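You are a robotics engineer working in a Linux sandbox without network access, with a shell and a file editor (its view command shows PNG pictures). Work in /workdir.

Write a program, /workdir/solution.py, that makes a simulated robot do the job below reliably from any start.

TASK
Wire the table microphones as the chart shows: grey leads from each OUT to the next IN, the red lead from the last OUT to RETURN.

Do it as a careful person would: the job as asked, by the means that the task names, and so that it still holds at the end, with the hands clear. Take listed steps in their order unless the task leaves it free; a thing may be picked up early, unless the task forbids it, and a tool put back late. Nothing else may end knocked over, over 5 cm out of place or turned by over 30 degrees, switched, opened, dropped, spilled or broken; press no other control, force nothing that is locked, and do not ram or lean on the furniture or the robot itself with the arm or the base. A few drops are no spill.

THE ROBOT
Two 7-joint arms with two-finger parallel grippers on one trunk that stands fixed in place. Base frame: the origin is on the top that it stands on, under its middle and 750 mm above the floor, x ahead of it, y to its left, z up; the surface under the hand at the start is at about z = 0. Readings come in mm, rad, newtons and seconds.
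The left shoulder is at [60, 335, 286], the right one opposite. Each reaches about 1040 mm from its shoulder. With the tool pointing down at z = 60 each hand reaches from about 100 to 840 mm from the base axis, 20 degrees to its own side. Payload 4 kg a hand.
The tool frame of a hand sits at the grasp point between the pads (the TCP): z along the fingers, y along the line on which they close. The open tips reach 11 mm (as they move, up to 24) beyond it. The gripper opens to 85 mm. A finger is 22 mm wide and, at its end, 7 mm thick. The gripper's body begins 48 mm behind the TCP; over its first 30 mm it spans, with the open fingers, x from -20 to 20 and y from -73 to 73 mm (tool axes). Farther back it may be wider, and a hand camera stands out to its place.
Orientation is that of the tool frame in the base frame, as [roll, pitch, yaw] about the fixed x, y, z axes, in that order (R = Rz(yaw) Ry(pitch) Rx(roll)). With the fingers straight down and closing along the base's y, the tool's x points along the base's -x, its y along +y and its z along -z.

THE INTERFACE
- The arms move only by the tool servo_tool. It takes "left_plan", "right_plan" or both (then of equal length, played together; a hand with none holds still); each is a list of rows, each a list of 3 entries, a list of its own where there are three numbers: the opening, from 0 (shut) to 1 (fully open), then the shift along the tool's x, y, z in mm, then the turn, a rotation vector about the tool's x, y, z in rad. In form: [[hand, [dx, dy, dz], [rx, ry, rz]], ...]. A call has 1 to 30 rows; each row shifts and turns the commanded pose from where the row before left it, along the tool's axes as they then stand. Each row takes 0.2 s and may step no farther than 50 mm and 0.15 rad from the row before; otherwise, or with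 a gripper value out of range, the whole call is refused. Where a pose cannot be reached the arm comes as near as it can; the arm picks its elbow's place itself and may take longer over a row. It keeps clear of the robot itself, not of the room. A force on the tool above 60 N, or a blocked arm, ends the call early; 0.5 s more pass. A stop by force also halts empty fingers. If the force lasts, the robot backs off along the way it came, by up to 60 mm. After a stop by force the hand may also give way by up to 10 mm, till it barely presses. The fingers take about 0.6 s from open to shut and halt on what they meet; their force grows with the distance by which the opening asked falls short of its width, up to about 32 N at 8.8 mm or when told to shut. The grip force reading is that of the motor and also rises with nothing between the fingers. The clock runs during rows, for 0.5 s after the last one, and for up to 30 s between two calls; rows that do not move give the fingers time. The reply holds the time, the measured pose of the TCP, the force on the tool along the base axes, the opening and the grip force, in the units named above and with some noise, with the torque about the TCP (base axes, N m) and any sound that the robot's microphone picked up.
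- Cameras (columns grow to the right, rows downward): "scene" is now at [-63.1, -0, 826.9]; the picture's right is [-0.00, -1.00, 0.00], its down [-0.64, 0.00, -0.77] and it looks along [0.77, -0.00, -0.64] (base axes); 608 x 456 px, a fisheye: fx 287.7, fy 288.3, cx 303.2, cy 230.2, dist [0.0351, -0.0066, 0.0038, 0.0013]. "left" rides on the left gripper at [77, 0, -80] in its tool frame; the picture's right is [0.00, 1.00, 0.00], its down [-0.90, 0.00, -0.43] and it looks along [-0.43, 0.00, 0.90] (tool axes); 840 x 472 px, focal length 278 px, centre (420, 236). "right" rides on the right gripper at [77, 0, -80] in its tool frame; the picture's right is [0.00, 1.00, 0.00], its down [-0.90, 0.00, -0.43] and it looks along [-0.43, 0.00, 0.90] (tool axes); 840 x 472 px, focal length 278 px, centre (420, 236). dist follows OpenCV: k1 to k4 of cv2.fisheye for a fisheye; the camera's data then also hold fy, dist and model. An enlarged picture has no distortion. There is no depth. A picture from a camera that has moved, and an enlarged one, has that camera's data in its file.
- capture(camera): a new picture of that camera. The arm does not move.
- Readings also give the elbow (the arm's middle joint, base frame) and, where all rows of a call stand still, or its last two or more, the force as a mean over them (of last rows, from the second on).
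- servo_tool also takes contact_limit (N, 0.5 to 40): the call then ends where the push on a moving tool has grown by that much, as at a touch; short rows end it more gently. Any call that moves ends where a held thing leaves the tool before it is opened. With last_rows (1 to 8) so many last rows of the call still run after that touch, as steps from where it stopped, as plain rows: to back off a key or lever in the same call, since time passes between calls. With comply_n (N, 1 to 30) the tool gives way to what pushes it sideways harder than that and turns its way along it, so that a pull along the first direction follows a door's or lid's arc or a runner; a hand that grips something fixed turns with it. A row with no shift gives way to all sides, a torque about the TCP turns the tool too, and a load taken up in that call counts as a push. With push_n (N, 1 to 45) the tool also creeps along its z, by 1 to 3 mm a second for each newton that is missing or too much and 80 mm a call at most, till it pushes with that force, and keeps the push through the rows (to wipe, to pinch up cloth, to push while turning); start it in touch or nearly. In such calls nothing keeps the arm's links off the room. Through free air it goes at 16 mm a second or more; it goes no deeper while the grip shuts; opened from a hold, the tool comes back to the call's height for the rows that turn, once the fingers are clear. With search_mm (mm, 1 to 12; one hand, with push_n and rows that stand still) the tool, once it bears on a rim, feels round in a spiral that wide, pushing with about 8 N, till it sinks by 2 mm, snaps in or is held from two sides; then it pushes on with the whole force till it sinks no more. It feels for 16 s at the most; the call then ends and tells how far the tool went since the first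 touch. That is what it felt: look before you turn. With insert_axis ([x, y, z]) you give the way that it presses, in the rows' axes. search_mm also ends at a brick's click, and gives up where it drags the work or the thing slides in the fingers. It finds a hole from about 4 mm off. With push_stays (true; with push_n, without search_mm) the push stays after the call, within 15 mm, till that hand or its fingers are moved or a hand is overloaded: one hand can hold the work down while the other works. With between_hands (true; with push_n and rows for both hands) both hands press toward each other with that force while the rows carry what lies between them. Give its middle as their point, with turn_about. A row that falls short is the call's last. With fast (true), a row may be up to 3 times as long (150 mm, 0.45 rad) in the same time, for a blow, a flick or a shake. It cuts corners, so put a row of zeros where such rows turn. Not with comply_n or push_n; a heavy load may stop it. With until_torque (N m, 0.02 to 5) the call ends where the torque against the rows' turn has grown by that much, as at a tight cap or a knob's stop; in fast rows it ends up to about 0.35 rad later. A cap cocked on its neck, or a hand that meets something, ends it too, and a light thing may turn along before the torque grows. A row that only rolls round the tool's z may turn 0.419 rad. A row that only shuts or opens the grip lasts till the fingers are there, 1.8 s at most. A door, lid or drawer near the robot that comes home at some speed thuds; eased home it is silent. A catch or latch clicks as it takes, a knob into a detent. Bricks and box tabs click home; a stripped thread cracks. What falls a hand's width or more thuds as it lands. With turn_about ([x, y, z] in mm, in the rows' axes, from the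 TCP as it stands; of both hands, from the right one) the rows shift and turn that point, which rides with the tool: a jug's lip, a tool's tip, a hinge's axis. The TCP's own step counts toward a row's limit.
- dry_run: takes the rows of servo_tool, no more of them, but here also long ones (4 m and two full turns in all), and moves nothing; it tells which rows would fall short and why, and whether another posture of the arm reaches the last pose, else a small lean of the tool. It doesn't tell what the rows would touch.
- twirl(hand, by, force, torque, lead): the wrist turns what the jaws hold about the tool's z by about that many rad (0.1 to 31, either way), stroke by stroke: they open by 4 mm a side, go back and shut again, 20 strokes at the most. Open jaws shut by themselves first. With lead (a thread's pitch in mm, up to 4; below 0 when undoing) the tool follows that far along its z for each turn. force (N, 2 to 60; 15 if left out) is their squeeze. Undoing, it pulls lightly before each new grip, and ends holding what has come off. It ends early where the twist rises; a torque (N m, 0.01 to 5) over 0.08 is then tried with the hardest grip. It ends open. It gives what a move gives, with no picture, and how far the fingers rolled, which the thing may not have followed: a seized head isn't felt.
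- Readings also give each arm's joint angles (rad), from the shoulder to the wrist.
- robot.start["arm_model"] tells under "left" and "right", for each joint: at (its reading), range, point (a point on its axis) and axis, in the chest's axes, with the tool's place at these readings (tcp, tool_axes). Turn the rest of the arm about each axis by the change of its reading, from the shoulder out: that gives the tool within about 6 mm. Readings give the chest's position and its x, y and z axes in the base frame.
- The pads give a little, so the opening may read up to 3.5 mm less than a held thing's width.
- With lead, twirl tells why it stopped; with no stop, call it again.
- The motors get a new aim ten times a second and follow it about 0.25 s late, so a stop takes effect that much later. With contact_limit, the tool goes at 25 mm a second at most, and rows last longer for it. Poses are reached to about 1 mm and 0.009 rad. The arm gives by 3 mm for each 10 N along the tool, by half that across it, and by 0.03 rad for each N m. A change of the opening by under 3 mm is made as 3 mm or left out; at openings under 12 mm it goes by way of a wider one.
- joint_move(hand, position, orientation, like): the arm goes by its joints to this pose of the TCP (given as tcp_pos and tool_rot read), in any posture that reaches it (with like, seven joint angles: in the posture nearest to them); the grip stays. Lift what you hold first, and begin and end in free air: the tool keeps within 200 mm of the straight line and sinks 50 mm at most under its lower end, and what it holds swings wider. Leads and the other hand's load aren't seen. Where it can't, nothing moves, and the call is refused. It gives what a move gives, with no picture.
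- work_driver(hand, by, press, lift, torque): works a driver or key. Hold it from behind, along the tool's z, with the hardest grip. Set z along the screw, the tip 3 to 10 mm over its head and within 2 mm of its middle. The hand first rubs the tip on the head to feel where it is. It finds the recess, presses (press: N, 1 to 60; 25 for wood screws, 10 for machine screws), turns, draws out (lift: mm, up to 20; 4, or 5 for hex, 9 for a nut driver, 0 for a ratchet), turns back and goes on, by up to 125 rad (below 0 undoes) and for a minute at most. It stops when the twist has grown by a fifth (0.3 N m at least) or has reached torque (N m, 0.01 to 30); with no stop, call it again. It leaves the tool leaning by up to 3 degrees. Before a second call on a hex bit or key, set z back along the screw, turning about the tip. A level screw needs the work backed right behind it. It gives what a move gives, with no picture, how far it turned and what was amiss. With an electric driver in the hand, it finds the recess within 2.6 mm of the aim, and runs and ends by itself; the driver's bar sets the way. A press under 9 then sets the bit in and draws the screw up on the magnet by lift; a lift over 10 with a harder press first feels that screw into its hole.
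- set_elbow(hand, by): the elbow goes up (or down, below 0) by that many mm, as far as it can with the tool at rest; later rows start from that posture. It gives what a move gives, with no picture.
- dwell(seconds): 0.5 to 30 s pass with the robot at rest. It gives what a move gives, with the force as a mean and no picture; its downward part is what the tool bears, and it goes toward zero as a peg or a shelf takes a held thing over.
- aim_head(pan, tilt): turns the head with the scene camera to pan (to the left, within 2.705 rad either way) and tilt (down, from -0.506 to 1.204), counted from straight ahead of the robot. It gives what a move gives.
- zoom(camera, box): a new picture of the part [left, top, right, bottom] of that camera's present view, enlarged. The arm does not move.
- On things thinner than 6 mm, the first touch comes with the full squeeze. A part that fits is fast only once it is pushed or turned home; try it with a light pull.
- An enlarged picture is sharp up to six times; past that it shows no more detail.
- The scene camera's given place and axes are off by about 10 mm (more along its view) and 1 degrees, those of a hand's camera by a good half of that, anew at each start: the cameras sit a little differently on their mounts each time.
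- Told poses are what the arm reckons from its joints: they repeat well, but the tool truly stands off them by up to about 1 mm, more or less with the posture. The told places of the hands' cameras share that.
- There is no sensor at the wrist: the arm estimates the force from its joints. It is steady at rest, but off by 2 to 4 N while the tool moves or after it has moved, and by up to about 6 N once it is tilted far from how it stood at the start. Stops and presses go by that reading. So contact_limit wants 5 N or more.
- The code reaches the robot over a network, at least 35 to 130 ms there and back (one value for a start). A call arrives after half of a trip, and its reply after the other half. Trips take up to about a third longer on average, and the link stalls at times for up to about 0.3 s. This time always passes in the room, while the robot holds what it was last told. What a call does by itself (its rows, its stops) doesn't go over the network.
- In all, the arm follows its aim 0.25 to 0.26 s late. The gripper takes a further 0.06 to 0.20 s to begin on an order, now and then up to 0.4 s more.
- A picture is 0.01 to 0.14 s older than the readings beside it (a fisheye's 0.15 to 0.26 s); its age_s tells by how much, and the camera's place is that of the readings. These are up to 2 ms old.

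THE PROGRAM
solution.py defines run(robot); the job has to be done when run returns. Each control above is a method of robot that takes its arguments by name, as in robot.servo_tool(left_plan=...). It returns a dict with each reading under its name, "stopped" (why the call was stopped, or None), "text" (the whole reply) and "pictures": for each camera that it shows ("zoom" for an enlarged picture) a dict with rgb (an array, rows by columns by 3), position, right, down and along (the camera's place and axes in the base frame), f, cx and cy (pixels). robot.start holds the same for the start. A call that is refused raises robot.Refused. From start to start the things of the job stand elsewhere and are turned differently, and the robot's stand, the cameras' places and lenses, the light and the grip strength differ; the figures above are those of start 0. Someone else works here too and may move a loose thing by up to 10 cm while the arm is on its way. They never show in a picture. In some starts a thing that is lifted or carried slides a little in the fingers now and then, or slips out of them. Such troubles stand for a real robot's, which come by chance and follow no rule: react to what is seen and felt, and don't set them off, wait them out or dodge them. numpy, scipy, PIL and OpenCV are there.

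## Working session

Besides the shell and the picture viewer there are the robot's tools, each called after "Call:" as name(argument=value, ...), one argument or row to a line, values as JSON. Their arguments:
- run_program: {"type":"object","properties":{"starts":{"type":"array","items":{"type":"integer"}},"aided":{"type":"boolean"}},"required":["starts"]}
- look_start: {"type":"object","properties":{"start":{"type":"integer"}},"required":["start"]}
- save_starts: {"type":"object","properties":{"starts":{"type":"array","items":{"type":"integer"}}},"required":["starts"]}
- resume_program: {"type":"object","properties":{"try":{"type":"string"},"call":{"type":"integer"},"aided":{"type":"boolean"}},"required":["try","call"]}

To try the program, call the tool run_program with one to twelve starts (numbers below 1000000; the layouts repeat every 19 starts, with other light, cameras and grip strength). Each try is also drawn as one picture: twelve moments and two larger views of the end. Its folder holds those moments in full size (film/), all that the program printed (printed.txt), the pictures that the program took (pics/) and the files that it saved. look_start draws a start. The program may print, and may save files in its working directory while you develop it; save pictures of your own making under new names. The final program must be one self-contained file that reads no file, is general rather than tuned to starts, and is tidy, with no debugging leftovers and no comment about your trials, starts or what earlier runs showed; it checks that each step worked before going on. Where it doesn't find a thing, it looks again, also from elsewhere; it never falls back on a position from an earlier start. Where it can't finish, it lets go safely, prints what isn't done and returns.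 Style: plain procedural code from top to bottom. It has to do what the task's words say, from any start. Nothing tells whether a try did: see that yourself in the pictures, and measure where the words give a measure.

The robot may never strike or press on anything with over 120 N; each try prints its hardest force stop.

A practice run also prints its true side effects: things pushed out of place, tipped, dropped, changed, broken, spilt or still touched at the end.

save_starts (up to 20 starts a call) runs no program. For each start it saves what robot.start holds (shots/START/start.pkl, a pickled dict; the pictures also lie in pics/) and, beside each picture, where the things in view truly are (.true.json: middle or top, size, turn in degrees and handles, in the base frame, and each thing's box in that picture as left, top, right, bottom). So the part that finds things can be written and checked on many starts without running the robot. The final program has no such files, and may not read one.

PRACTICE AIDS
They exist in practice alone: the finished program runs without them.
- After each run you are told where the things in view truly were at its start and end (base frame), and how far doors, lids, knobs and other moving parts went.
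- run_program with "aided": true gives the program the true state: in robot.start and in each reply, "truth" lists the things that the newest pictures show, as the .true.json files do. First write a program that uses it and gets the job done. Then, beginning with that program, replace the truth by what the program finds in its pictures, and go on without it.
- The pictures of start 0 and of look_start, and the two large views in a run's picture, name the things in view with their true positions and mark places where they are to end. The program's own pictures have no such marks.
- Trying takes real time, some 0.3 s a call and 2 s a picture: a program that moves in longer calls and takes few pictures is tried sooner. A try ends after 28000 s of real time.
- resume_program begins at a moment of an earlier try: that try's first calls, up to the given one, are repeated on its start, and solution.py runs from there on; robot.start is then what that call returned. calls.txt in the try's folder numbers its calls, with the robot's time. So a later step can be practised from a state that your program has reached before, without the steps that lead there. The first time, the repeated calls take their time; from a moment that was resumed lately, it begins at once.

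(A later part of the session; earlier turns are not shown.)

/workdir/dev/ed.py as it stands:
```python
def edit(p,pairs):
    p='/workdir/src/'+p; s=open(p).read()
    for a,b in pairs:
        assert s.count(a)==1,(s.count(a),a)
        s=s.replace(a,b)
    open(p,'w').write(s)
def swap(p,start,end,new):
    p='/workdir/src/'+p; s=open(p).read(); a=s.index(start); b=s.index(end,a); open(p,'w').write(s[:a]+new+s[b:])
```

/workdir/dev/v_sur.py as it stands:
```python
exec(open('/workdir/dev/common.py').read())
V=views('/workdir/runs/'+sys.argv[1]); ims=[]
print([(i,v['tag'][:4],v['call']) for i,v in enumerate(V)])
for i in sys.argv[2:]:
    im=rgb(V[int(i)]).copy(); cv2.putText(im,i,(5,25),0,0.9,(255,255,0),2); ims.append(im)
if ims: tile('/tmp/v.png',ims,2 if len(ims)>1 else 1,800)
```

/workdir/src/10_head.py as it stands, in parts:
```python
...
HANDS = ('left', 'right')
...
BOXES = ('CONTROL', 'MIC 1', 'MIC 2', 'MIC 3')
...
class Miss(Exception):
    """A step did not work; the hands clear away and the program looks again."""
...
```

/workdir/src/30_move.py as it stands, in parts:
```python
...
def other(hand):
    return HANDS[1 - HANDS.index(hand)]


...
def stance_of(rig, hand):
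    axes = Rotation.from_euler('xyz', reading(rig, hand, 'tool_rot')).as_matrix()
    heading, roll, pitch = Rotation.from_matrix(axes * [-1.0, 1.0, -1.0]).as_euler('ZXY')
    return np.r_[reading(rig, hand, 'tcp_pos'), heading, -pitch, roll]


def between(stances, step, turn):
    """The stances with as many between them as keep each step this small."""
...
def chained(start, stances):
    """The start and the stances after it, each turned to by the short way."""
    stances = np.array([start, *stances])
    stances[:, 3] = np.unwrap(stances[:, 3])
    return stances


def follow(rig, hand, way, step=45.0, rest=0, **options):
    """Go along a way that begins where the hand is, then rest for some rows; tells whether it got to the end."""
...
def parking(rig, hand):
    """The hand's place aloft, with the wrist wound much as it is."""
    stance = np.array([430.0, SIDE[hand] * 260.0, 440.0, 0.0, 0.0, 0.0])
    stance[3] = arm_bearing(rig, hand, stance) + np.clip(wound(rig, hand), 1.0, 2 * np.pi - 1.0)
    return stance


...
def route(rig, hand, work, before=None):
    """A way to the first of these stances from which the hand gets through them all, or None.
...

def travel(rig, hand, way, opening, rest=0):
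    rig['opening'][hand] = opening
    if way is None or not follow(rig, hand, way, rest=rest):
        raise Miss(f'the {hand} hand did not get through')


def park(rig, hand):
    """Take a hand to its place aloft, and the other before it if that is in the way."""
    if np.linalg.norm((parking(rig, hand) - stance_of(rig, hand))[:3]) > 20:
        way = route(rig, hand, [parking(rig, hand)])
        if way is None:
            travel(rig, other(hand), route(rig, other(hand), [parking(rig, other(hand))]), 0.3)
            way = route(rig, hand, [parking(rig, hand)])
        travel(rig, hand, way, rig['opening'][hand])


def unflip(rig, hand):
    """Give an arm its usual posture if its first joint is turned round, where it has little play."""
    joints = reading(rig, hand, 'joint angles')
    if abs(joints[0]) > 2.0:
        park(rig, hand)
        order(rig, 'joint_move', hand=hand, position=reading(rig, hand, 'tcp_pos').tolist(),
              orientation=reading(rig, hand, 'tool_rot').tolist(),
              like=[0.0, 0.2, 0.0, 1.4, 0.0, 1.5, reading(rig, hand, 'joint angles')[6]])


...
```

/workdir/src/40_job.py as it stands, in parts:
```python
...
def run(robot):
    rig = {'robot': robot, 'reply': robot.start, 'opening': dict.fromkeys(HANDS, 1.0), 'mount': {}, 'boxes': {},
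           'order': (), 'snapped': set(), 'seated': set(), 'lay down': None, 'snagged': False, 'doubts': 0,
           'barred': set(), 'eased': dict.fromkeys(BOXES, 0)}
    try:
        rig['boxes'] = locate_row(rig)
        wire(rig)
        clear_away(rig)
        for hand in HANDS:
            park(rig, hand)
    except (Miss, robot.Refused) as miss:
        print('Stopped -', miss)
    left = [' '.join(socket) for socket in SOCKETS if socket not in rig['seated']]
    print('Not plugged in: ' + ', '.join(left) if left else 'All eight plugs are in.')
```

Call:
run_program(
  starts=[50,51,52,53,55,56,59,67,68,72,74,78],
)

```text
start 50: the program ran to its end; ended at 379 s after 235 calls; force stops 0; side effects: none; picture: runs/033_start50/film.png
truly, at the start (base frame, mm): short grey lead middle [595.0, 99.0, 3.0]; grey plug middle [664.0, 42.0, 7.0], turned -160.0 degrees; grey plug middle [579.0, 11.0, 7.0], turned -160.0 degrees; short grey lead middle [457.0, 111.0, 3.0]; grey plug middle [470.0, 22.0, 7.0], turned 158.0 degrees; grey plug middle [387.0, 56.0, 7.0], turned 158.0 degrees; short grey lead middle [290.0, 97.0, 3.0]; grey plug middle [328.0, 16.0, 7.0], turned 175.0 degrees; grey plug middle [238.0, 24.0, 7.0], turned 175.0 degrees; long red lead middle [433.0, 203.0, 2.0]; red plug middle [751.0, 91.0, 7.0], turned -178.0 degrees; red plug middle [122.0, 73.0, 7.0], turned -178.0 degrees; yellow table microphone middle [479.0, -141.0, 126.0], turned 178.0 degrees; green table microphone middle [316.0, -141.0, 126.0], turned -174.0 degrees; wiring chart middle [370.0, -339.0, 133.0], turned 179.0 degrees; control unit middle [661.0, -133.0, 39.0], turned -166.0 degrees
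truly, at the end (base frame, mm): short grey lead middle [558.0, 19.0, 19.0]; grey plug middle [605.0, -68.0, 30.0], turned -166.0 degrees; grey plug middle [516.0, -48.0, 30.0], turned 178.0 degrees; short grey lead middle [393.0, 31.0, 21.0]; grey plug middle [449.0, -45.0, 30.0], turned 178.0 degrees; grey plug middle [339.0, -44.0, 30.0], turned -174.0 degrees; short grey lead middle [227.0, 25.0, 19.0]; grey plug middle [274.0, -51.0, 30.0], turned -174.0 degrees; grey plug middle [183.0, -53.0, 30.0], turned 177.0 degrees; long red lead middle [411.0, 114.0, 7.0]; red plug middle [683.0, -49.0, 30.0], turned -166.0 degrees; red plug middle [117.0, -49.0, 30.0], turned 177.0 degrees; wiring chart middle [370.0, -339.0, 133.0], turned 179.0 degrees; yellow table microphone middle [479.0, -141.0, 126.0], turned 178.0 degrees; green table microphone middle [316.0, -141.0, 126.0], turned -174.0 degrees
All eight plugs are in.
real 478 cpu 51

start 51: the program ran to its end; ended at 417 s after 266 calls; force stops 0; side effects: none; picture: runs/033_start51/film.png
truly, at the start (base frame, mm): short grey lead middle [688.0, 66.0, 3.0]; grey plug middle [723.0, -16.0, 7.0], turned 173.0 degrees; grey plug middle [634.0, -5.0, 7.0], turned 173.0 degrees; short grey lead middle [491.0, 91.0, 3.0]; grey plug middle [550.0, 24.0, 7.0], turned -168.0 degrees; grey plug middle [462.0, 6.0, 7.0], turned -168.0 degrees; short grey lead middle [363.0, 121.0, 3.0]; grey plug middle [371.0, 32.0, 7.0], turned 155.0 degrees; grey plug middle [289.0, 69.0, 7.0], turned 156.0 degrees; long red lead middle [506.0, 185.0, 2.0]; red plug middle [820.0, 62.0, 7.0], turned 180.0 degrees; red plug middle [190.0, 65.0, 7.0], turned 180.0 degrees; yellow table microphone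 middle [515.0, -138.0, 126.0], turned 176.0 degrees; green table microphone middle [352.0, -141.0, 126.0], turned -176.0 degrees; wiring chart middle [564.0, -335.0, 133.0], turned -179.0 degrees; blue table microphone middle [176.0, -142.0, 126.0], turned 174.0 degrees
truly, at the end (base frame, mm): short grey lead middle [607.0, 10.0, 20.0]; grey plug middle [654.0, -87.0, 30.0], turned -168.0 degrees; grey plug middle [554.0, -46.0, 30.0], turned 176.0 degrees; short grey lead middle [431.0, 33.0, 20.0]; grey plug middle [487.0, -42.0, 30.0], turned 178.0 degrees; grey plug middle [378.0, -45.0, 30.0], turned -175.0 degrees; short grey lead middle [266.0, 26.0, 20.0]; grey plug middle [312.0, -50.0, 30.0], turned -176.0 degrees; grey plug middle [219.0, -52.0, 30.0], turned 174.0 degrees; long red lead middle [461.0, 99.0, 7.0]; red plug middle [733.0, -71.0, 30.0], turned -168.0 degrees; red plug middle [153.0, -44.0, 30.0], turned 174.0 degrees; wiring chart middle [564.0, -335.0, 133.0], turned -179.0 degrees; green table microphone middle [352.0, -141.0, 126.0], turned -175.0 degrees; yellow table microphone middle [515.0, -138.0, 126.0], turned 176.0 degrees
All eight plugs are in.
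real 571 cpu 58

start 52: the program ran to its end; ended at 418 s after 262 calls; force stops 0; side effects: none; picture: runs/033_start52/film.png
truly, at the start (base frame, mm): short grey lead middle [552.0, 80.0, 3.0]; grey plug middle [591.0, -1.0, 7.0], turned 175.0 degrees; grey plug middle [501.0, 7.0, 7.0], turned 175.0 degrees; short grey lead middle [399.0, 146.0, 3.0]; grey plug middle [448.0, 71.0, 7.0], turned -177.0 degrees; grey plug middle [358.0, 67.0, 7.0], turned -177.0 degrees; short grey lead middle [207.0, 98.0, 3.0]; grey plug middle [245.0, 20.0, 7.0], turned 179.0 degrees; grey plug middle [155.0, 22.0, 7.0], turned 179.0 degrees; long red lead middle [448.0, 248.0, 2.0]; red plug middle [768.0, 138.0, 7.0], turned -178.0 degrees; red plug middle [138.0, 114.0, 7.0], turned -178.0 degrees; green table microphone middle [298.0, -130.0, 126.0], turned 177.0 degrees; yellow table microphone middle [474.0, -139.0, 126.0], turned 179.0 degrees; wiring chart middle [400.0, -335.0, 133.0], turned 180.0 degrees; blue table microphone middle [132.0, -141.0, 126.0], turned 173.0 degrees
truly, at the end (base frame, mm): short grey lead middle [566.0, 29.0, 20.0]; grey plug middle [629.0, -48.0, 30.0], turned -173.0 degrees; grey plug middle [509.0, -45.0, 30.0], turned 179.0 degrees; short grey lead middle [392.0, 36.0, 21.0]; grey plug middle [442.0, -44.0, 30.0], turned 179.0 degrees; grey plug middle [336.0, -37.0, 30.0], turned 177.0 degrees; short grey lead middle [230.0, 35.0, 21.0]; grey plug middle [270.0, -34.0, 30.0], turned 177.0 degrees; grey plug middle [175.0, -51.0, 30.0], turned 174.0 degrees; long red lead middle [417.0, 116.0, 7.0]; red plug middle [708.0, -38.0, 30.0], turned -173.0 degrees; red plug middle [110.0, -43.0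, 30.0], turned 174.0 degrees; wiring chart middle [400.0, -335.0, 133.0], turned 180.0 degrees; yellow table microphone middle [474.0, -139.0, 126.0], turned 179.0 degrees; green table microphone middle [298.0, -130.0, 126.0], turned 177.0 degrees
All eight plugs are in.
real 537 cpu 55

start 53: the program ran to its end; ended at 479 s after 267 calls; force stops 0; side effects: none; picture: runs/033_start53/film.png
truly, at the start (base frame, mm): short grey lead middle [272.0, 95.0, 3.0]; grey plug middle [346.0, 126.0, 7.0], turned -86.0 degrees; grey plug middle [353.0, 37.0, 7.0], turned -88.0 degrees; short grey lead middle [188.0, 2.0, 3.0]; grey plug middle [274.0, 31.0, 7.0], turned -102.0 degrees; grey plug middle [252.0, -61.0, 7.0], turned -104.0 degrees; short grey lead middle [232.0, -207.0, 5.0]; grey plug middle [305.0, -178.0, 7.0], turned -103.0 degrees; grey plug middle [311.0, -255.0, 7.0], turned -94.0 degrees; long red lead middle [234.0, -93.0, 3.0]; red plug middle [346.0, 224.0, 7.0], turned -88.0 degrees; red plug middle [360.0, -406.0, 7.0], turned -91.0 degrees; green table microphone middle [478.0, -146.0, 126.0], turned -96.0 degrees; blue table microphone middle [485.0, -311.0, 126.0], turned -85.0 degrees; yellow table microphone middle [493.0, 31.0, 126.0], turned -91.0 degrees; control unit middle [471.0, 204.0, 39.0], turned -99.0 degrees
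truly, at the end (base frame, mm): short grey lead middle [320.0, 142.0, 21.0]; grey plug middle [389.0, 176.0, 30.0], turned -99.0 degrees; grey plug middle [400.0, 67.0, 30.0], turned -92.0 degrees; short grey lead middle [321.0, -45.0, 16.0]; grey plug middle [398.0, 1.0, 30.0], turned -92.0 degrees; grey plug middle [394.0, -106.0, 30.0], turned -96.0 degrees; short grey lead middle [314.0, -230.0, 21.0]; grey plug middle [391.0, -173.0, 30.0], turned -93.0 degrees; grey plug middle [390.0, -287.0, 30.0], turned -85.0 degrees; long red lead middle [288.0, -68.0, 8.0]; red plug middle [402.0, 255.0, 30.0], turned -99.0 degrees; red plug middle [395.0, -352.0, 30.0], turned -85.0 degrees; blue table microphone middle [486.0, -311.0, 126.0], turned -85.0 degrees; control unit middle [471.0, 204.0, 39.0], turned -99.0 degrees; green table microphone middle [487.0, -145.0, 126.0], turned -93.0 degrees; grooved post middle [430.0, 515.0, 114.0], turned 90.0 degrees
All eight plugs are in.
real 531 cpu 52

start 55: the program ran to its end; ended at 504 s after 308 calls; force stops 0; side effects: none; picture: runs/033_start55/film.png
truly, at the start (base frame, mm): short grey lead middle [257.0, 156.0, 3.0]; grey plug middle [340.0, 188.0, 7.0], turned -99.0 degrees; grey plug middle [326.0, 99.0, 7.0], turned -99.0 degrees; short grey lead middle [244.0, -58.0, 3.0]; grey plug middle [297.0, 15.0, 7.0], turned -66.0 degrees; grey plug middle [333.0, -68.0, 7.0], turned -66.0 degrees; short grey lead middle [199.0, -203.0, 3.0]; grey plug middle [264.0, -142.0, 7.0], turned -77.0 degrees; grey plug middle [284.0, -230.0, 7.0], turned -77.0 degrees; long red lead middle [181.0, -66.0, 2.0]; red plug middle [317.0, 243.0, 7.0], turned -93.0 degrees; red plug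 middle [288.0, -386.0, 7.0], turned -93.0 degrees; control unit middle [455.0, 223.0, 39.0], turned -88.0 degrees; green table microphone middle [488.0, -147.0, 126.0], turned -90.0 degrees; blue table microphone middle [474.0, -297.0, 126.0], turned -87.0 degrees; black knob middle [410.0, 375.0, 13.0], turned 90.0 degrees
truly, at the end (base frame, mm): short grey lead middle [310.0, 117.0, 21.0]; grey plug middle [380.0, 180.0, 30.0], turned -88.0 degrees; grey plug middle [391.0, 58.0, 30.0], turned -92.0 degrees; short grey lead middle [316.0, -62.0, 21.0]; grey plug middle [389.0, -7.0, 30.0], turned -92.0 degrees; grey plug middle [395.0, -116.0, 30.0], turned -90.0 degrees; short grey lead middle [312.0, -224.0, 20.0]; grey plug middle [396.0, -182.0, 30.0], turned -89.0 degrees; grey plug middle [381.0, -268.0, 30.0], turned -88.0 degrees; long red lead middle [228.0, -50.0, 7.0]; red plug middle [377.0, 260.0, 30.0], turned -88.0 degrees; red plug middle [383.0, -334.0, 30.0], turned -88.0 degrees; blue table microphone middle [476.0, -298.0, 126.0], turned -88.0 degrees; control unit middle [455.0, 223.0, 39.0], turned -88.0 degrees; grooved post middle [430.0, 515.0, 114.0], turned 90.0 degrees; green table microphone middle [490.0, -147.0, 126.0], turned -89.0 degrees
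All eight plugs are in.
real 564 cpu 58

start 56: the program ran to its end; ended at 408 s after 251 calls; force stops 0; side effects: none; picture: runs/033_start56/film.png
truly, at the start (base frame, mm): short grey lead middle [705.0, 126.0, 4.0]; grey plug middle [697.0, 36.0, 7.0], turned 147.0 degrees; grey plug middle [633.0, 84.0, 7.0], turned 152.0 degrees; short grey lead middle [468.0, 142.0, 4.0]; grey plug middle [544.0, 96.0, 7.0], turned -154.0 degrees; grey plug middle [461.0, 51.0, 7.0], turned -153.0 degrees; short grey lead middle [290.0, 140.0, 3.0]; grey plug middle [314.0, 54.0, 7.0], turned 166.0 degrees; grey plug middle [227.0, 76.0, 7.0], turned 166.0 degrees; long red lead middle [500.0, 163.0, 3.0]; red plug middle [796.0, 0.0, 7.0], turned 169.0 degrees; red plug middle [170.0, 86.0, 7.0], turned 172.0 degrees; wiring chart middle [447.0, -329.0, 133.0], turned 178.0 degrees; yellow table microphone middle [512.0, -123.0, 126.0], turned -179.0 degrees; green table microphone middle [344.0, -124.0, 126.0], turned -178.0 degrees; blue table microphone middle [192.0, -125.0, 126.0], turned 178.0 degrees
truly, at the end (base frame, mm): short grey lead middle [599.0, 38.0, 16.0]; grey plug middle [652.0, -47.0, 30.0], turned 179.0 degrees; grey plug middle [544.0, -28.0, 30.0], turned -179.0 degrees; short grey lead middle [423.0, 46.0, 14.0]; grey plug middle [478.0, -29.0, 30.0], turned -179.0 degrees; grey plug middle [373.0, -28.0, 30.0], turned -178.0 degrees; short grey lead middle [267.0, 46.0, 21.0]; grey plug middle [307.0, -31.0, 30.0], turned -178.0 degrees; grey plug middle [227.0, -32.0, 30.0], turned 179.0 degrees; long red lead middle [474.0, 69.0, 9.0]; red plug middle [732.0, -50.0, 30.0], turned 178.0 degrees; red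 plug middle [161.0, -30.0, 30.0], turned 179.0 degrees; wiring chart middle [447.0, -329.0, 133.0], turned 178.0 degrees; yellow table microphone middle [512.0, -123.0, 126.0], turned -179.0 degrees; green table microphone middle [344.0, -124.0, 126.0], turned -177.0 degrees
All eight plugs are in.
real 526 cpu 49

start 59: the program ran to its end; ended at 617 s after 358 calls; force stops 0; side effects: none; picture: runs/033_start59/film.png
truly, at the start (base frame, mm): short grey lead middle [227.0, 162.0, 3.0]; grey plug middle [278.0, 235.0, 7.0], turned -65.0 degrees; grey plug middle [316.0, 153.0, 7.0], turned -65.0 degrees; short grey lead middle [233.0, 18.0, 3.0]; grey plug middle [314.0, 56.0, 7.0], turned -95.0 degrees; grey plug middle [306.0, -34.0, 7.0], turned -95.0 degrees; short grey lead middle [172.0, -191.0, 3.0]; grey plug middle [254.0, -156.0, 7.0], turned -97.0 degrees; grey plug middle [244.0, -245.0, 7.0], turned -97.0 degrees; long red lead middle [328.0, -108.0, 4.0]; red plug middle [360.0, 210.0, 7.0], turned -85.0 degrees; red plug middle [418.0, -417.0, 7.0], turned -85.0 degrees; green table microphone middle [488.0, -147.0, 126.0], turned -90.0 degrees; control unit middle [488.0, 225.0, 39.0], turned -80.0 degrees; yellow table microphone middle [477.0, 24.0, 126.0], turned -95.0 degrees; wiring chart middle [683.0, -54.0, 133.0], turned -92.0 degrees
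truly, at the end (base frame, mm): short grey lead middle [327.0, 124.0, 21.0]; grey plug middle [420.0, 173.0, 30.0], turned -80.0 degrees; grey plug middle [387.0, 66.0, 30.0], turned -95.0 degrees; short grey lead middle [312.0, -58.0, 21.0]; grey plug middle [381.0, 0.0, 30.0], turned -95.0 degrees; grey plug middle [395.0, -115.0, 30.0], turned -90.0 degrees; short grey lead middle [319.0, -238.0, 20.0]; grey plug middle [395.0, -181.0, 30.0], turned -89.0 degrees; grey plug middle [396.0, -292.0, 30.0], turned -89.0 degrees; long red lead middle [327.0, -79.0, 11.0]; red plug middle [406.0, 251.0, 30.0], turned -80.0 degrees; red plug middle [398.0, -358.0, 30.0], turned -89.0 degrees; blue table microphone middle [491.0, -323.0, 126.0], turned -89.0 degrees; control unit middle [489.0, 225.0, 39.0], turned -80.0 degrees; green table microphone middle [489.0, -147.0, 126.0], turned -89.0 degrees; grooved post middle [430.0, 515.0, 114.0], turned 90.0 degrees
MIC 3 IN - the holding hand did not meet the top of the box
MIC 1 IN - the plug slipped out of the fingers
All eight plugs are in.
real 719 cpu 72

start 67: the program ran to its end; ended at 508 s after 345 calls; force stops 0; side effects: none; picture: runs/033_start67/film.png
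truly, at the start (base frame, mm): short grey lead middle [529.0, 96.0, 5.0]; grey plug middle [593.0, 34.0, 7.0], turned -157.0 degrees; grey plug middle [510.0, -1.0, 7.0], turned -157.0 degrees; short grey lead middle [440.0, 173.0, 3.0]; grey plug middle [474.0, 91.0, 7.0], turned 172.0 degrees; grey plug middle [385.0, 102.0, 7.0], turned 172.0 degrees; short grey lead middle [278.0, 162.0, 4.0]; grey plug middle [295.0, 74.0, 7.0], turned 161.0 degrees; grey plug middle [210.0, 104.0, 7.0], turned 162.0 degrees; long red lead middle [479.0, 99.0, 2.0]; red plug middle [787.0, -39.0, 7.0], turned 177.0 degrees; red plug middle [158.0, -5.0, 7.0], turned 177.0 degrees; yellow table microphone middle [470.0, -141.0, 126.0], turned 172.0 degrees; green table microphone middle [303.0, -138.0, 126.0], turned 180.0 degrees; wiring chart middle [405.0, -334.0, 133.0], turned -179.0 degrees; control unit middle [668.0, -127.0, 39.0], turned 179.0 degrees
truly, at the end (base frame, mm): short grey lead middle [586.0, 30.0, 21.0]; grey plug middle [630.0, -50.0, 30.0], turned 179.0 degrees; grey plug middle [516.0, -52.0, 30.0], turned 172.0 degrees; short grey lead middle [399.0, 33.0, 21.0]; grey plug middle [451.0, -43.0, 30.0], turned 172.0 degrees; grey plug middle [336.0, -43.0, 30.0], turned 180.0 degrees; short grey lead middle [225.0, 24.0, 21.0]; grey plug middle [270.0, -43.0, 30.0], turned -180.0 degrees; grey plug middle [178.0, -62.0, 30.0], turned 173.0 degrees; long red lead middle [434.0, 80.0, 7.0]; red plug middle [710.0, -51.0, 30.0], turned 180.0 degrees; red plug middle [113.0, -53.0, 30.0], turned 172.0 degrees; wiring chart middle [405.0, -334.0, 133.0], turned -179.0 degrees; yellow table microphone middle [471.0, -141.0, 126.0], turned 172.0 degrees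; green table microphone middle [303.0, -138.0, 126.0], turned -180.0 degrees
MIC 1 OUT - the holding hand did not meet the top of the box
CONTROL RETURN - the sockets of CONTROL are not where they were
CONTROL RETURN - the sockets of CONTROL are not where they were
All eight plugs are in.
real 632 cpu 82

start 68: the program ran to its end; ended at 576 s after 334 calls; force stops 0; side effects: none; picture: runs/033_start68/film.png
truly, at the start (base frame, mm): short grey lead middle [217.0, 106.0, 4.0]; grey plug middle [279.0, 166.0, 7.0], turned -82.0 degrees; grey plug middle [309.0, 57.0, 7.0], turned -97.0 degrees; short grey lead middle [247.0, -37.0, 5.0]; grey plug middle [324.0, 10.0, 7.0], turned -88.0 degrees; grey plug middle [325.0, -84.0, 7.0], turned -91.0 degrees; short grey lead middle [237.0, -161.0, 6.0]; grey plug middle [324.0, -132.0, 7.0], turned -99.0 degrees; grey plug middle [303.0, -218.0, 7.0], turned -99.0 degrees; long red lead middle [265.0, 30.0, 2.0]; red plug middle [416.0, 333.0, 7.0], turned -95.0 degrees; red plug middle [363.0, -295.0, 7.0], turned -95.0 degrees; green table microphone middle [483.0, -122.0, 126.0], turned -94.0 degrees; control unit middle [462.0, 221.0, 39.0], turned -90.0 degrees; blue table microphone middle [492.0, -297.0, 126.0], turned -93.0 degrees; yellow table microphone middle [496.0, 31.0, 126.0], turned -90.0 degrees
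truly, at the end (base frame, mm): short grey lead middle [320.0, 120.0, 21.0]; grey plug middle [386.0, 181.0, 30.0], turned -89.0 degrees; grey plug middle [407.0, 65.0, 30.0], turned -91.0 degrees; short grey lead middle [323.0, -38.0, 20.0]; grey plug middle [406.0, -1.0, 30.0], turned -91.0 degrees; grey plug middle [393.0, -84.0, 30.0], turned -93.0 degrees; short grey lead middle [319.0, -203.0, 19.0]; grey plug middle [389.0, -149.0, 30.0], turned -93.0 degrees; grey plug middle [400.0, -261.0, 30.0], turned -93.0 degrees; long red lead middle [270.0, -14.0, 7.0]; red plug middle [385.0, 261.0, 30.0], turned -90.0 degrees; red plug middle [398.0, -327.0, 30.0], turned -92.0 degrees; blue table microphone middle [493.0, -298.0, 126.0], turned -92.0 degrees; control unit middle [462.0, 221.0, 39.0], turned -90.0 degrees; grooved post middle [430.0, 515.0, 114.0], turned 90.0 degrees; green table microphone middle [485.0, -122.0, 126.0], turned -93.0 degrees
MIC 1 IN - the plug did not snap in
All eight plugs are in.
real 637 cpu 60

start 72: the program ran to its end; ended at 414 s after 263 calls; force stops 0; side effects: none; picture: runs/033_start72/film.png
truly, at the start (base frame, mm): short grey lead middle [272.0, 95.0, 3.0]; grey plug middle [346.0, 127.0, 7.0], turned -86.0 degrees; grey plug middle [353.0, 37.0, 7.0], turned -88.0 degrees; short grey lead middle [188.0, 3.0, 3.0]; grey plug middle [274.0, 31.0, 7.0], turned -102.0 degrees; grey plug middle [252.0, -60.0, 7.0], turned -104.0 degrees; short grey lead middle [232.0, -207.0, 5.0]; grey plug middle [305.0, -178.0, 7.0], turned -103.0 degrees; grey plug middle [311.0, -255.0, 7.0], turned -94.0 degrees; long red lead middle [234.0, -93.0, 3.0]; red plug middle [346.0, 224.0, 7.0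], turned -88.0 degrees; red plug middle [360.0, -406.0, 7.0], turned -91.0 degrees; control unit middle [471.0, 204.0, 39.0], turned -99.0 degrees; yellow table microphone middle [493.0, 32.0, 126.0], turned -91.0 degrees; green table microphone middle [478.0, -146.0, 126.0], turned -96.0 degrees; black knob middle [410.0, 375.0, 13.0], turned 90.0 degrees
truly, at the end (base frame, mm): short grey lead middle [320.0, 142.0, 20.0]; grey plug middle [389.0, 177.0, 30.0], turned -99.0 degrees; grey plug middle [400.0, 67.0, 30.0], turned -92.0 degrees; short grey lead middle [321.0, -47.0, 15.0]; grey plug middle [398.0, 1.0, 30.0], turned -92.0 degrees; grey plug middle [395.0, -106.0, 30.0], turned -95.0 degrees; short grey lead middle [314.0, -229.0, 20.0]; grey plug middle [390.0, -171.0, 30.0], turned -94.0 degrees; grey plug middle [389.0, -286.0, 30.0], turned -85.0 degrees; long red lead middle [261.0, -104.0, 3.0]; red plug middle [346.0, 224.0, 7.0], turned -83.0 degrees; red plug middle [360.0, -406.0, 7.0], turned -90.0 degrees; blue table microphone middle [486.0, -310.0, 126.0], turned -85.0 degrees; green table microphone middle [486.0, -145.0, 126.0], turned -94.0 degrees; yellow table microphone middle [493.0, 31.0, 126.0], turned -92.0 degrees; wiring chart middle [690.0, -46.0, 133.0], turned -90.0 degrees
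MIC 3 IN - the left hand did not get through
MIC 3 OUT - the right hand did not get through
MIC 3 OUT - the right hand did not get through
MIC 3 OUT - the right hand did not get through
MIC 3 OUT - the right hand did not get through
MIC 3 OUT - the right hand did not get through
MIC 3 OUT - the right hand did not get through
MIC 3 OUT - the right hand did not get through
MIC 3 OUT - the right hand did not get through
MIC 3 OUT - the right hand did not get through
MIC 3 OUT - the right hand did not get through
MIC 3 OUT - the right hand did not get through
MIC 3 OUT - the right hand did not get through
MIC 3 OUT - the right hand did not get through
MIC 3 OUT - the right hand did not get through
MIC 3 OUT - the right hand did not get through
MIC 3 OUT - the right hand did not get through
MIC 3 OUT - the right hand did not get through
MIC 3 OUT - the right hand did not get through
MIC 3 OUT - the right hand did not get through
MIC 3 OUT - the right hand did not get through
MIC 3 OUT - the right hand did not get through
MIC 3 OUT - the right hand did not get through
Stopped - the right hand did not get through
Not plugged in: MIC 3 OUT, CONTROL RETURN
real 473 cpu 52

start 74: the program ran to its end; ended at 596 s after 340 calls; force stops 0; side effects: none; picture: runs/033_start74/film.png
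truly, at the start (base frame, mm): short grey lead middle [257.0, 156.0, 3.0]; grey plug middle [340.0, 188.0, 7.0], turned -99.0 degrees; grey plug middle [326.0, 99.0, 7.0], turned -99.0 degrees; short grey lead middle [244.0, -58.0, 3.0]; grey plug middle [297.0, 15.0, 7.0], turned -66.0 degrees; grey plug middle [333.0, -68.0, 7.0], turned -66.0 degrees; short grey lead middle [199.0, -203.0, 3.0]; grey plug middle [264.0, -142.0, 7.0], turned -77.0 degrees; grey plug middle [284.0, -230.0, 7.0], turned -77.0 degrees; long red lead middle [181.0, -66.0, 2.0]; red plug middle [317.0, 243.0, 7.0], turned -93.0 degrees; red plug middle [288.0, -386.0, 7.0], turned -93.0 degrees; green table microphone middle [488.0, -147.0, 126.0], turned -90.0 degrees; control unit middle [455.0, 223.0, 39.0], turned -88.0 degrees; yellow table microphone middle [484.0, 23.0, 126.0], turned -92.0 degrees; blue table microphone middle [474.0, -297.0, 126.0], turned -87.0 degrees
truly, at the end (base frame, mm): short grey lead middle [310.0, 117.0, 20.0]; grey plug middle [380.0, 180.0, 30.0], turned -87.0 degrees; grey plug middle [391.0, 58.0, 30.0], turned -92.0 degrees; short grey lead middle [319.0, -63.0, 20.0]; grey plug middle [389.0, -7.0, 30.0], turned -92.0 degrees; grey plug middle [402.0, -116.0, 30.0], turned -90.0 degrees; short grey lead middle [335.0, -222.0, 20.0]; grey plug middle [404.0, -182.0, 30.0], turned -88.0 degrees; grey plug middle [418.0, -270.0, 30.0], turned -104.0 degrees; long red lead middle [230.0, -43.0, 7.0]; red plug middle [377.0, 260.0, 30.0], turned -87.0 degrees; red plug middle [402.0, -332.0, 30.0], turned -107.0 degrees; control unit middle [455.0, 223.0, 39.0], turned -88.0 degrees; blue table microphone middle [501.0, -325.0, 126.0],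 turned -105.0 degrees; grooved post middle [430.0, 515.0, 114.0], turned 90.0 degrees; green table microphone middle [497.0, -146.0, 126.0], turned -88.0 degrees
MIC 3 IN - the plug did not snap in
All eight plugs are in.
real 659 cpu 67

start 78: the program ran to its end; ended at 531 s after 292 calls; force stops 0; side effects: none; picture: runs/033_start78/film.png
truly, at the start (base frame, mm): short grey lead middle [227.0, 162.0, 3.0]; grey plug middle [278.0, 235.0, 7.0], turned -65.0 degrees; grey plug middle [316.0, 153.0, 7.0], turned -65.0 degrees; short grey lead middle [233.0, 18.0, 3.0]; grey plug middle [314.0, 56.0, 7.0], turned -95.0 degrees; grey plug middle [306.0, -34.0, 7.0], turned -95.0 degrees; short grey lead middle [172.0, -191.0, 3.0]; grey plug middle [254.0, -156.0, 7.0], turned -97.0 degrees; grey plug middle [244.0, -245.0, 7.0], turned -97.0 degrees; long red lead middle [328.0, -108.0, 4.0]; red plug middle [360.0, 210.0, 7.0], turned -85.0 degrees; red plug middle [418.0, -417.0, 7.0], turned -85.0 degrees; control unit middle [488.0, 225.0, 39.0], turned -80.0 degrees; yellow table microphone middle [477.0, 24.0, 126.0], turned -95.0 degrees; green table microphone middle [488.0, -147.0, 126.0], turned -90.0 degrees; black knob middle [410.0, 375.0, 13.0], turned 90.0 degrees
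truly, at the end (base frame, mm): short grey lead middle [327.0, 124.0, 20.0]; grey plug middle [420.0, 173.0, 30.0], turned -80.0 degrees; grey plug middle [387.0, 65.0, 30.0], turned -95.0 degrees; short grey lead middle [313.0, -59.0, 20.0]; grey plug middle [381.0, 0.0, 30.0], turned -95.0 degrees; grey plug middle [396.0, -118.0, 30.0], turned -88.0 degrees; short grey lead middle [319.0, -238.0, 20.0]; grey plug middle [398.0, -184.0, 30.0], turned -88.0 degrees; grey plug middle [394.0, -291.0, 30.0], turned -89.0 degrees; long red lead middle [326.0, -78.0, 11.0]; red plug middle [406.0, 251.0, 30.0], turned -80.0 degrees; red plug middle [395.0, -357.0, 30.0], turned -89.0 degrees; blue table microphone middle [489.0, -322.0, 126.0], turned -89.0 degrees; control unit middle [489.0, 225.0, 39.0], turned -80.0 degrees; green table microphone middle [491.0, -147.0, 126.0], turned -88.0 degrees; grooved post middle [430.0, 515.0, 114.0], turned 90.0 degrees
All eight plugs are in.
real 579 cpu 60
```

```bash
cd /workdir && n=$(grep -n "MISS the left" runs/033_start72/log.txt | head -1 | cut -d: -f1); sed -n "$((n-22)),$((n+8))p" runs/033_start72/log.txt | cut -c1-260; echo ......; n=$(grep -n "MISS the right" runs/033_start72/log.txt | head -1 | cut -d: -f1); sed -n "$((n-62)),$((n+14))p" runs/033_start72/log.txt | grep -v "fit_box\|find_plugs\|is_"| cut -c1-290
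```

```text
    < route ([430.7 260.4 440.5 1.37 -0 0],[339.1 -123.1 190 0.2 0.25 0],[339.1 -323.1 80.01 0.08 0.25 0])
    > route right ([481.2 -271.3 115.3 5.58 0 -0.25],[481.2 -271.3 90.31 5.58 0 -0.25]) ([430.7 260.4 440.5 1.37 -0 0],[339.1 -123.1 190 0.2 0.25 0],[339.1 -323.1 80.01 0.08 0.25 0])
    > route right ([490.9 -256.6 114.3 0.87 0 0],[490.9 -256.6 89.3 0.87 0 0]) ([430.7 260.4 440.5 1.37 -0 0],[339.1 -123.1 190 0.2 0.25 0],[339.1 -323.1 80.01 0.08 0.25 0])
      #175 dry 6 every row is in reach
    < route ([429.5 -260.2 439.4 -1 -0.01 0],[490.9 -256.6 114.3 -5.42 0 0])
    #176 dry 12 every row is in reach
  < plan_insertion {}
  #177 L 20 [337 -322.4 79.2] F [0 2 2] w [85.2] el [240 -20 434] q [1.11 1.52]  
  > measure_box left MIC 3
    look 22 measure_box call 178
    > fit_box MIC 3 [400.6 -318.1 0.08]
    < fit_box [402.7 -317.6 0.08]
  #179 R 30 [488.2 -257.9 133.5] F [-2 -1 1] w [0] el [256 -282 655] q [0.27 -2.09]  
  #180 R 2 [491.8 -257.1 112.8] F [-2 -1 0] w [0] el [270 -267 645] q [0.32 -2.3]  
  > hold_down right [490.9 -256.6 89.3 0.87 0 0]
    #181 R 10 contact_limit=6 [491.4 -256.8 89.4] F [-2 -2 1] w [0] el [285 -265 636] q [0.3 -2.28] stopped in row 10 (right hand): LIMIT 
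    #182 R 5 push_n=36 push_stays=True [491.4 -256.8 89.2] F [-12 -4 36] w [0] el [285 -265 635] q [0.3 -2.28]  
  > measure_box left MIC 3
    look 23 measure_box call 183
    > fit_box MIC 3 [402.7 -317.6 0.08]
    < fit_box [402.7 -317.5 0.08]
  #184 L 7 [330.7 -306.5 81.9] F [-2 -1 0] w [26] el [41 -73 405] q [1.64 2.33]   left hand out of reach, approached as far as the arm can: row 2 (row 2: the arm would meet the other arm; short by 17.0 mm and 0.105 rad)
< serve MISS the left hand did not get through
> clear_away
  #185 R 3 [490.7 -256.5 103.2] F [-1 -0 1] w [0] el [275 -266 642] q [0.32 -2.28]  
STATE at call 185
> serve (MIC 3,IN) 2 1
  > route right ([430 -260 440 1.2 0 0])
    #186 dry 2 every row is in reach
  < route ([490.7 -256.5 103.2 0.87 0 0],[445.7 -211.5 333.2 1 0 0],[430 -260 440 1.2 0 0])
  #187 R 9 [430 -260.5 441.3] F [-1 -2 -0] w [0] el [124 -311 701] q [0.38 -2.08]  
......
  < choose_plug ([322 -262.1 -0.36],[297 -250.1 2.58 294.5 -248.5 2.58 ..],True)
  > plan_insertion (MIC 3,IN) [322 -262.1 -0.36] 1.8
    > route right [341.5 -322.3 78.98 0.08 0.1 0 ..]
      #193 dry 10 every row is in reach
    < route ([430.2 -260.3 440.6 1.2 -0 0],[341.5 -322.3 78.98 6.36 0.1 0])
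    > route right [343.4 -322.2 78 0.08 0 0 ..]
      #194 dry 10 every row is in reach
    < route ([430.2 -260.3 440.6 1.2 -0 0],[343.4 -322.2 78 6.36 0 0])
    > route left [338.7 -322.5 80.01 0.08 0.25 0 ..]
      #195 dry 7 every row is in reach
    < route ([430.4 259.9 440.3 0.8 -0.01 0],[338.7 -322.5 80.01 0.08 0.25 0])
    > route right ([480.9 -271.2 115.3 5.58 0 -0.25],[480.9 -271.2 90.31 5.58 0 -0.25]) ([430.4 259.9 440.3 0.8 -0.01 0],[338.7 -322.5 80.01 0.08 0.25 0])
    > route right ([438.4 -356.6 115.3 3.22 0 -0.25],[438.4 -356.6 90.31 3.22 0 -0.25]) ([430.4 259.9 440.3 0.8 -0.01 0],[338.7 -322.5 80.01 0.08 0.25 0])
      #196 dry 4 every row is in reach
    < route ([430.2 -260.3 440.6 1.2 -0 0],[438.4 -356.6 115.3 3.22 0 -0.25])
    #197 dry 10 every row is in reach
  < plan_insertion {}
  #198 L 19 [341 -321.4 76.7] F [-1 4 2] w [85.2] el [83 -73 406] q [1.53 2.08]  
  > measure_box left MIC 3
    look 25 measure_box call 199
  #200 R 17 [439.1 -356.1 114.7] F [-1 -1 1] w [0] el [250 -383 657] q [-0.24 0.6]  
  > hold_down right [438.4 -356.6 90.31 3.22 0 -0.25]
    #201 R 10 contact_limit=6 [437.8 -357.1 89.8] F [-2 -1 1] w [0] el [267 -390 647] q [-0.26 0.63] stopped in row 10 (right hand): LIMIT 
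    #202 R 5 push_n=36 push_stays=True [438.1 -356.9 89.4] F [-10 -6 37] w [0] el [268 -388 647] q [-0.25 0.62]  
  > measure_box left MIC 3
    look 26 measure_box call 203
  #204 L 7 [310.6 -257.7 86.6] F [-1 1 1] w [26] el [21 -32 497] q [1.7 2.73]  
  > pick_plug grey [322 -262.1 -0.36]
    look 27 pick_plug call 205
    #206 L 2 [310.4 -255.8 45.3] F [-1 2 3] w [26] el [28 -41 483] q [1.68 2.84]  
    #207 L 5 contact_limit=8 [309 -256 25.9] F [-1 2 3] w [26] el [28 -44 475] q [1.68 2.85]  
    #208 L 2 [310.2 -257 26.1] F [0 1 3] w [26] el [29 -45 475] q [1.67 2.84]  
    #209 L 2 [309.3 -256.1 26.5] F [-1 1 2] w [26] el [30 -44 476] q [1.67 2.85]  
    #210 L 2 [309.2 -256.2 25.7] F [-1 2 2] w [26] el [30 -45 475] q [1.67 2.85]  
    #211 L 2 [309.2 -256.2 26] F [-0 2 2] w [15.2] el [30 -45 476] q [1.67 2.85]  
  < pick_plug ([320.2 -261.2 -0.44],0.994)
  #212 L 14 [345.9 -288.9 49] F [-1 0 2] w [15.2] el [62 -70 417] q [1.59 2.18]  
  > push_home left (MIC 3,IN) 0.25 0.994
    #213 L 5 [357.8 -288.6 49.5] F [-2 -0 1] w [15.2] el [69 -71 415] q [1.57 2.21]  
    #214 L 27 contact_limit=20 [375.5 -286.9 49.5] F [-2 0 -0] w [15.2] el [91 -70 412] q [1.51 2.21] stopped in row 21 (left hand): LIMIT snap
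> clear_away
  #215 L 2 [376.4 -287.1 49.6] F [0 3 -0] w [27.2] el [88 -70 414] q [1.52 2.22]  
  #216 L 4 [364.3 -287.6 104.6] F [-1 1 1] w [27.2] el [87 -60 442] q [1.52 2.18]  
  #217 R 3 [438 -353.3 105.8] F [-1 -1 0] w [0] el [256 -383 654] q [-0.24 0.6]  
STATE at call 217
> serve (MIC 3,OUT) 1 0
  > route right ([430 -260 440 3.95 0 0])
  > route left ([430 260 440 0.8 0 0])
    #218 dry 1 every row is in reach
  < route ([364.7 -287.8 104.3 0.08 0.24 0.01],[430 260 440 0.8 0 0])
  #219 L 15 [431.2 260.4 439.3] F [-1 1 -2] w [27.2] el [129 207 682] q [1.14 2.55]  
  > route right ([430 -260 440 3.95 0 0])
< serve MISS the right hand did not get through
> clear_away
STATE at call 219
> serve (MIC 3,OUT) 2 1
  > route right ([430 -260 440 3.95 0 0])
  > route left ([430 260 440 0.8 0 0])
    #220 dry 1 every row is in reach
  < route ([431.2 260.4 439.3 0.8 -0.01 -0.01],[430 260 440 0.8 0 0])
  #221 L 1 [430.2 259.6 439.5] F [-1 2 1] w [27.2] el [129 203 681] q [1.15 2.54]  
  > route right ([430 -260 440 3.95 0 0])
< serve MISS the right hand did not get through
> clear_away
STATE at call 221
> serve (MIC 3,OUT) 3 2
  > route right ([430 -260 440 3.95 0 0])
```

```bash
cd /workdir && cat > /tmp/e.py <<'E'
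exec(open('dev/ed.py').read())
swap('30_move.py','def travel(','def unflip(','''def travel(rig, hand, way, opening, rest=0):
    rig['opening'][hand] = opening
    if way is None or not follow(rig, hand, way, rest=rest):
        raise Miss(f'the {hand} hand did not get through')
    rig['way back'][hand] = between(way, 45.0, 0.3)[::-1]


def try_parking(rig, hand):
    if np.linalg.norm((parking(rig, hand) - stance_of(rig, hand))[:3]) < 20:
        return True
    way = route(rig, hand, [parking(rig, hand)])
    return way is not None and follow(rig, hand, way)


def park(rig, hand):
    """Take a hand to its place aloft; if need be after the other hand, or else back by the way that it came."""
    if not try_parking(rig, hand):
        try_parking(rig, other(hand))
        if not try_parking(rig, hand):
            travel(rig, hand, chained(stance_of(rig, hand), rig['way back'][hand]), rig['opening'][hand])


''')
edit('40_job.py',[
("""           'barred': set(), 'eased': dict.fromkeys(BOXES, 0)}""","""           'way back': dict.fromkeys(HANDS, ()), 'barred': set(), 'eased': dict.fromkeys(BOXES, 0)}"""),
])
E
python /tmp/e.py; sed -n '/^def travel/,/^def look/p' src/30_move.py | head -40
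show(){ n=$(grep -n "< serve MISS" runs/$1/log.txt | sed -n "$2p" | cut -d: -f1); sed -n "$((n-$3)),$((n+$4))p" runs/$1/log.txt | grep -v "find_plugs\|is_\|dry\|> route"| cut -c1-230; echo .....; }; show 033_start67 1 14 0; show 033_start67 2 40 0;  show 033_start67 3 14 0
```

```text
def travel(rig, hand, way, opening, rest=0):
    rig['opening'][hand] = opening
    if way is None or not follow(rig, hand, way, rest=rest):
        raise Miss(f'the {hand} hand did not get through')
    rig['way back'][hand] = between(way, 45.0, 0.3)[::-1]


def try_parking(rig, hand):
    if np.linalg.norm((parking(rig, hand) - stance_of(rig, hand))[:3]) < 20:
        return True
    way = route(rig, hand, [parking(rig, hand)])
    return way is not None and follow(rig, hand, way)


def park(rig, hand):
    """Take a hand to its place aloft; if need be after the other hand, or else back by the way that it came."""
    if not try_parking(rig, hand):
        try_parking(rig, other(hand))
        if not try_parking(rig, hand):
            travel(rig, hand, chained(stance_of(rig, hand), rig['way back'][hand]), rig['opening'][hand])


def unflip(rig, hand):
    """Give an arm its usual posture if its first joint is turned round, where it has little play."""
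    joints = reading(rig, hand, 'joint angles')
    if abs(joints[0]) > 2.0:
        park(rig, hand)
        order(rig, 'joint_move', hand=hand, position=reading(rig, hand, 'tcp_pos').tolist(),
              orientation=reading(rig, hand, 'tool_rot').tolist(),
              like=[0.0, 0.2, 0.0, 1.4, 0.0, 1.5, reading(rig, hand, 'joint angles')[6]])


def look(rig, hand, target, span):
    < route ([430.4 -260 440.2 3.02 -0 -0],[541.7 -170.5 226.7 2.91 0.35 0],[496.7 -125.5 116.7 3 0.35 0])
  < plan_insertion {}
  #75 L 10 [489.4 2.9 79.9] F [-1 0 1] w [84.6] el [302 187 599] q [0.55 -1.65]  
  > measure_box left MIC 1
    look 10 measure_box call 76
    > fit_box MIC 1 [480 -57.47 -1.71]
    < fit_box [480.2 -57.65 -1.71]
  #77 R 9 [495.4 -125.6 116] F [0 0 -0] w [0] el [346 -214 572] q [0.4 -0.35]  
  > hold_down right [496.7 -125.5 91.66 3 0.35 0]
    #78 R 10 contact_limit=6 [497.1 -125.5 103.9] F [0 2 2] w [0] el [349 -213 568] q [0.4 -0.34] stopped in row 6 (right hand): LIMIT 
  < hold_down MISS the holding hand did not meet the top of the box
< serve MISS the holding hand did not meet the top of the box
.....
STATE at call 280
> serve (CONTROL,RETURN) 1 0
  < route ([168.9 -150.1 113.2 -2.5 0.2 -0],[213.9 -105.1 343.2 -2.53 0.2 -0],[430 -260 440 -3.34 0 0])
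  #282 R 14 [431.1 -261.5 440.7] F [0 2 1] w [0] el [126 -324 701] q [0.17 -0.38]  
  < route ([114 -30.5 106 -1.71 0.25 0],[587.4 101.6 332.4 -1.57 0.15 0])
  #284 L 15 [587.7 100.4 331.8] F [-1 -0 0] w [85] el [277 178 613] q [0.64 -1.66]  
  look 37 survey call 285
  > choose_plug (CONTROL,RETURN) ([785.7 -42.85 -1.39])
  < choose_plug ([785.7 -42.85 -1.39],[781.1 -14.25 1.7 780.9 -11.26 1.65 ..],True)
  > plan_insertion (CONTROL,RETURN) [785.7 -42.85 -1.39] 4.6
    < route ([587.7 100.4 331.8 -1.57 0.15 -0],[668 3.79 80.36 -1.59 0.55 0])
    < route ([431.1 -260.8 440.4 2.94 -0 0],[701.1 -143.7 114.3 4.69 0 0])
  < plan_insertion {}
  #289 L 10 [669.3 3.9 81] F [-1 -0 1] w [85] el [394 177 492] q [0.44 -1.31]  
  > measure_box left CONTROL
    look 38 measure_box call 290
    > fit_box CONTROL [666.7 -63.02 -1.59]
    < fit_box None
  < measure_box MISS the sockets of CONTROL are not where they were
< serve MISS the sockets of CONTROL are not where they were
.....
    < route ([627.7 102.1 332.1 -1.57 0.15 0],[668.6 3.41 80.36 -1.6 0.55 0])
    < route ([431.1 -260.9 440.4 2.94 -0 0],[701.7 -114.2 114.3 5.47 0 0])
  < plan_insertion {}
  #297 L 10 [667.2 3.9 79.9] F [-1 -0 1] w [85] el [394 175 489] q [0.45 -1.3]  
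  > measure_box left CONTROL
    look 40 measure_box call 298
    > fit_box CONTROL [667 -63.39 -1.6]
    < fit_box None
  < measure_box MISS the sockets of CONTROL are not where they were
< serve MISS the sockets of CONTROL are not where they were
.....
```

```bash
cd /workdir && python dev/v_sur.py 033_start67 38 40 42 43 >/dev/null; show(){ n=$(grep -n "< serve MISS" runs/$1/log.txt | sed -n "$2p" | cut -d: -f1); sed -n "$((n-$3)),$((n+$4))p" runs/$1/log.txt | grep -v "find_plugs\|is_\|dry\|> route"| cut -c1-230; echo .....; }; show 033_start67 3 0 48; show 033_start67 1 0 50 | tail -16
```

```text
< serve MISS the sockets of CONTROL are not where they were
> clear_away
STATE at call 298
> serve (CONTROL,RETURN) 3 2
  < route ([667.2 3.9 79.9 -1.6 0.55 -0],[587.4 172.5 320 -1.57 0 0])
  #300 L 9 [587.5 172.7 320] F [-0 -0 -0] w [85] el [273 179 616] q [0.65 -1.57]  
  look 41 survey call 301
  > choose_plug (CONTROL,RETURN) ([784.8 -43.15 4.54])
  < choose_plug ([784.8 -43.15 4.54],[784.9 -19.27 8.58 782.9 -17.03 8.58 ..],True)
  > plan_pull (CONTROL,RETURN) [784.9 -19.27 8.58 782.9 -17.03 8.58 ..] (55,35)
    > plan_shift [780.7 0.56 -1.58] [781 55.56 -1.58] 0.3 5 (0,3.14)
    < plan_shift None
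    > plan_shift [780.7 0.56 -1.58] [780.9 35.56 -1.58] 0.3 5 (0,3.14)
    < plan_shift None
    > plan_shift [780.6 18.56 -1.55] [779.6 73.55 -1.55] 0.3 5 (0,3.14)
      < route ([587.5 172.7 320 -1.57 0 0],[780.3 36.87 85.27 -1.55 0.65 0])
    < plan_shift {}
  < plan_pull {}
  > pull_cable
    #303 L 8 [779.7 36.6 86.7] F [-1 1 2] w [21.4] el [467 254 363] q [0.2 -1.59]  
    #304 L 2 [780 36.6 41.3] F [-2 0 1] w [21.4] el [468 248 351] q [0.21 -1.51]  
    #305 L 5 contact_limit=8 [780.9 37.1 25.3] F [-3 0 1] w [21.4] el [470 251 335] q [0.2 -1.52]  
    #306 L 2 [781.1 37.2 25.4] F [-2 -0 1] w [21.4] el [471 253 331] q [0.2 -1.53]  
    #307 L 2 [780.3 36.5 26.2] F [-2 0 1] w [21.4] el [471 252 333] q [0.2 -1.52]  
    #308 L 2 [780.1 37.1 24.9] F [-2 -0 1] w [21.4] el [470 250 338] q [0.21 -1.52]  
    #309 L 2 [780.1 36.8 25.1] F [-2 0 2] w [2] el [469 248 343] q [0.21 -1.49]  
    #310 L 7 contact_limit=5 [778.6 91.5 30] F [-2 -2 1] w [2] el [471 276 358] q [0.14 -1.41]  
> clear_away
  #311 L 2 [778.7 91.5 29.9] F [-2 -2 1] w [26.9] el [472 277 354] q [0.14 -1.42]  
  #312 L 4 [779.1 102.1 85] F [-2 1 1] w [26.9] el [466 284 387] q [0.13 -1.46]  
STATE at call 312
> serve (CONTROL,RETURN) 4 0
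  < route ([779.1 102.1 85 -1.55 0.65 -0],[587.5 101.4 332.4 -1.57 0.15 0])
  #314 L 9 [587.5 101.8 332.5] F [-0 0 0] w [85] el [277 180 614] q [0.63 -1.67]  
  look 42 survey call 315
.....
  > plan_insertion (MIC 1,OUT) [471.9 84.26 4.52] 1.8
    < route ([484.3 104.4 332.5 -1.59 0.15 -0],[488.6 2.25 80.01 -1.71 0.25 0])
    < route ([428.7 -260.7 438.9 3 -0 0],[508.4 -140.2 226 3.79 0.2 0],[508.4 -140.2 116 3.79 0.2 0])
  < plan_insertion {}
  #87 L 10 [489.3 2.3 79.4] F [-0 0 -1] w [84.6] el [300 184 599] q [0.56 -1.66]  
  > measure_box left MIC 1
    look 12 measure_box call 88
    > fit_box MIC 1 [480.1 -58.85 -1.71]
    < fit_box [480.4 -57.66 -1.71]
  #89 R 11 [509.8 -139.5 116.2] F [1 2 2] w [0] el [323 -215 594] q [0.43 0.21]  
  > hold_down right [508.4 -140.2 91.02 3.79 0.2 0]
    #90 R 10 contact_limit=6 [508 -140.2 92.1] F [1 1 4] w [0] el [331 -212 585] q [0.43 0.2] stopped in row 10 (right hand): LIMIT 
    #91 R 5 push_n=36 push_stays=True [507.6 -140.4 91.8] F [-3 -0 35] w [0] el [328 -213 589] q [0.43 0.2]  
  > measure_box left MIC 1
    look 13 measure_box call 92
.....
```

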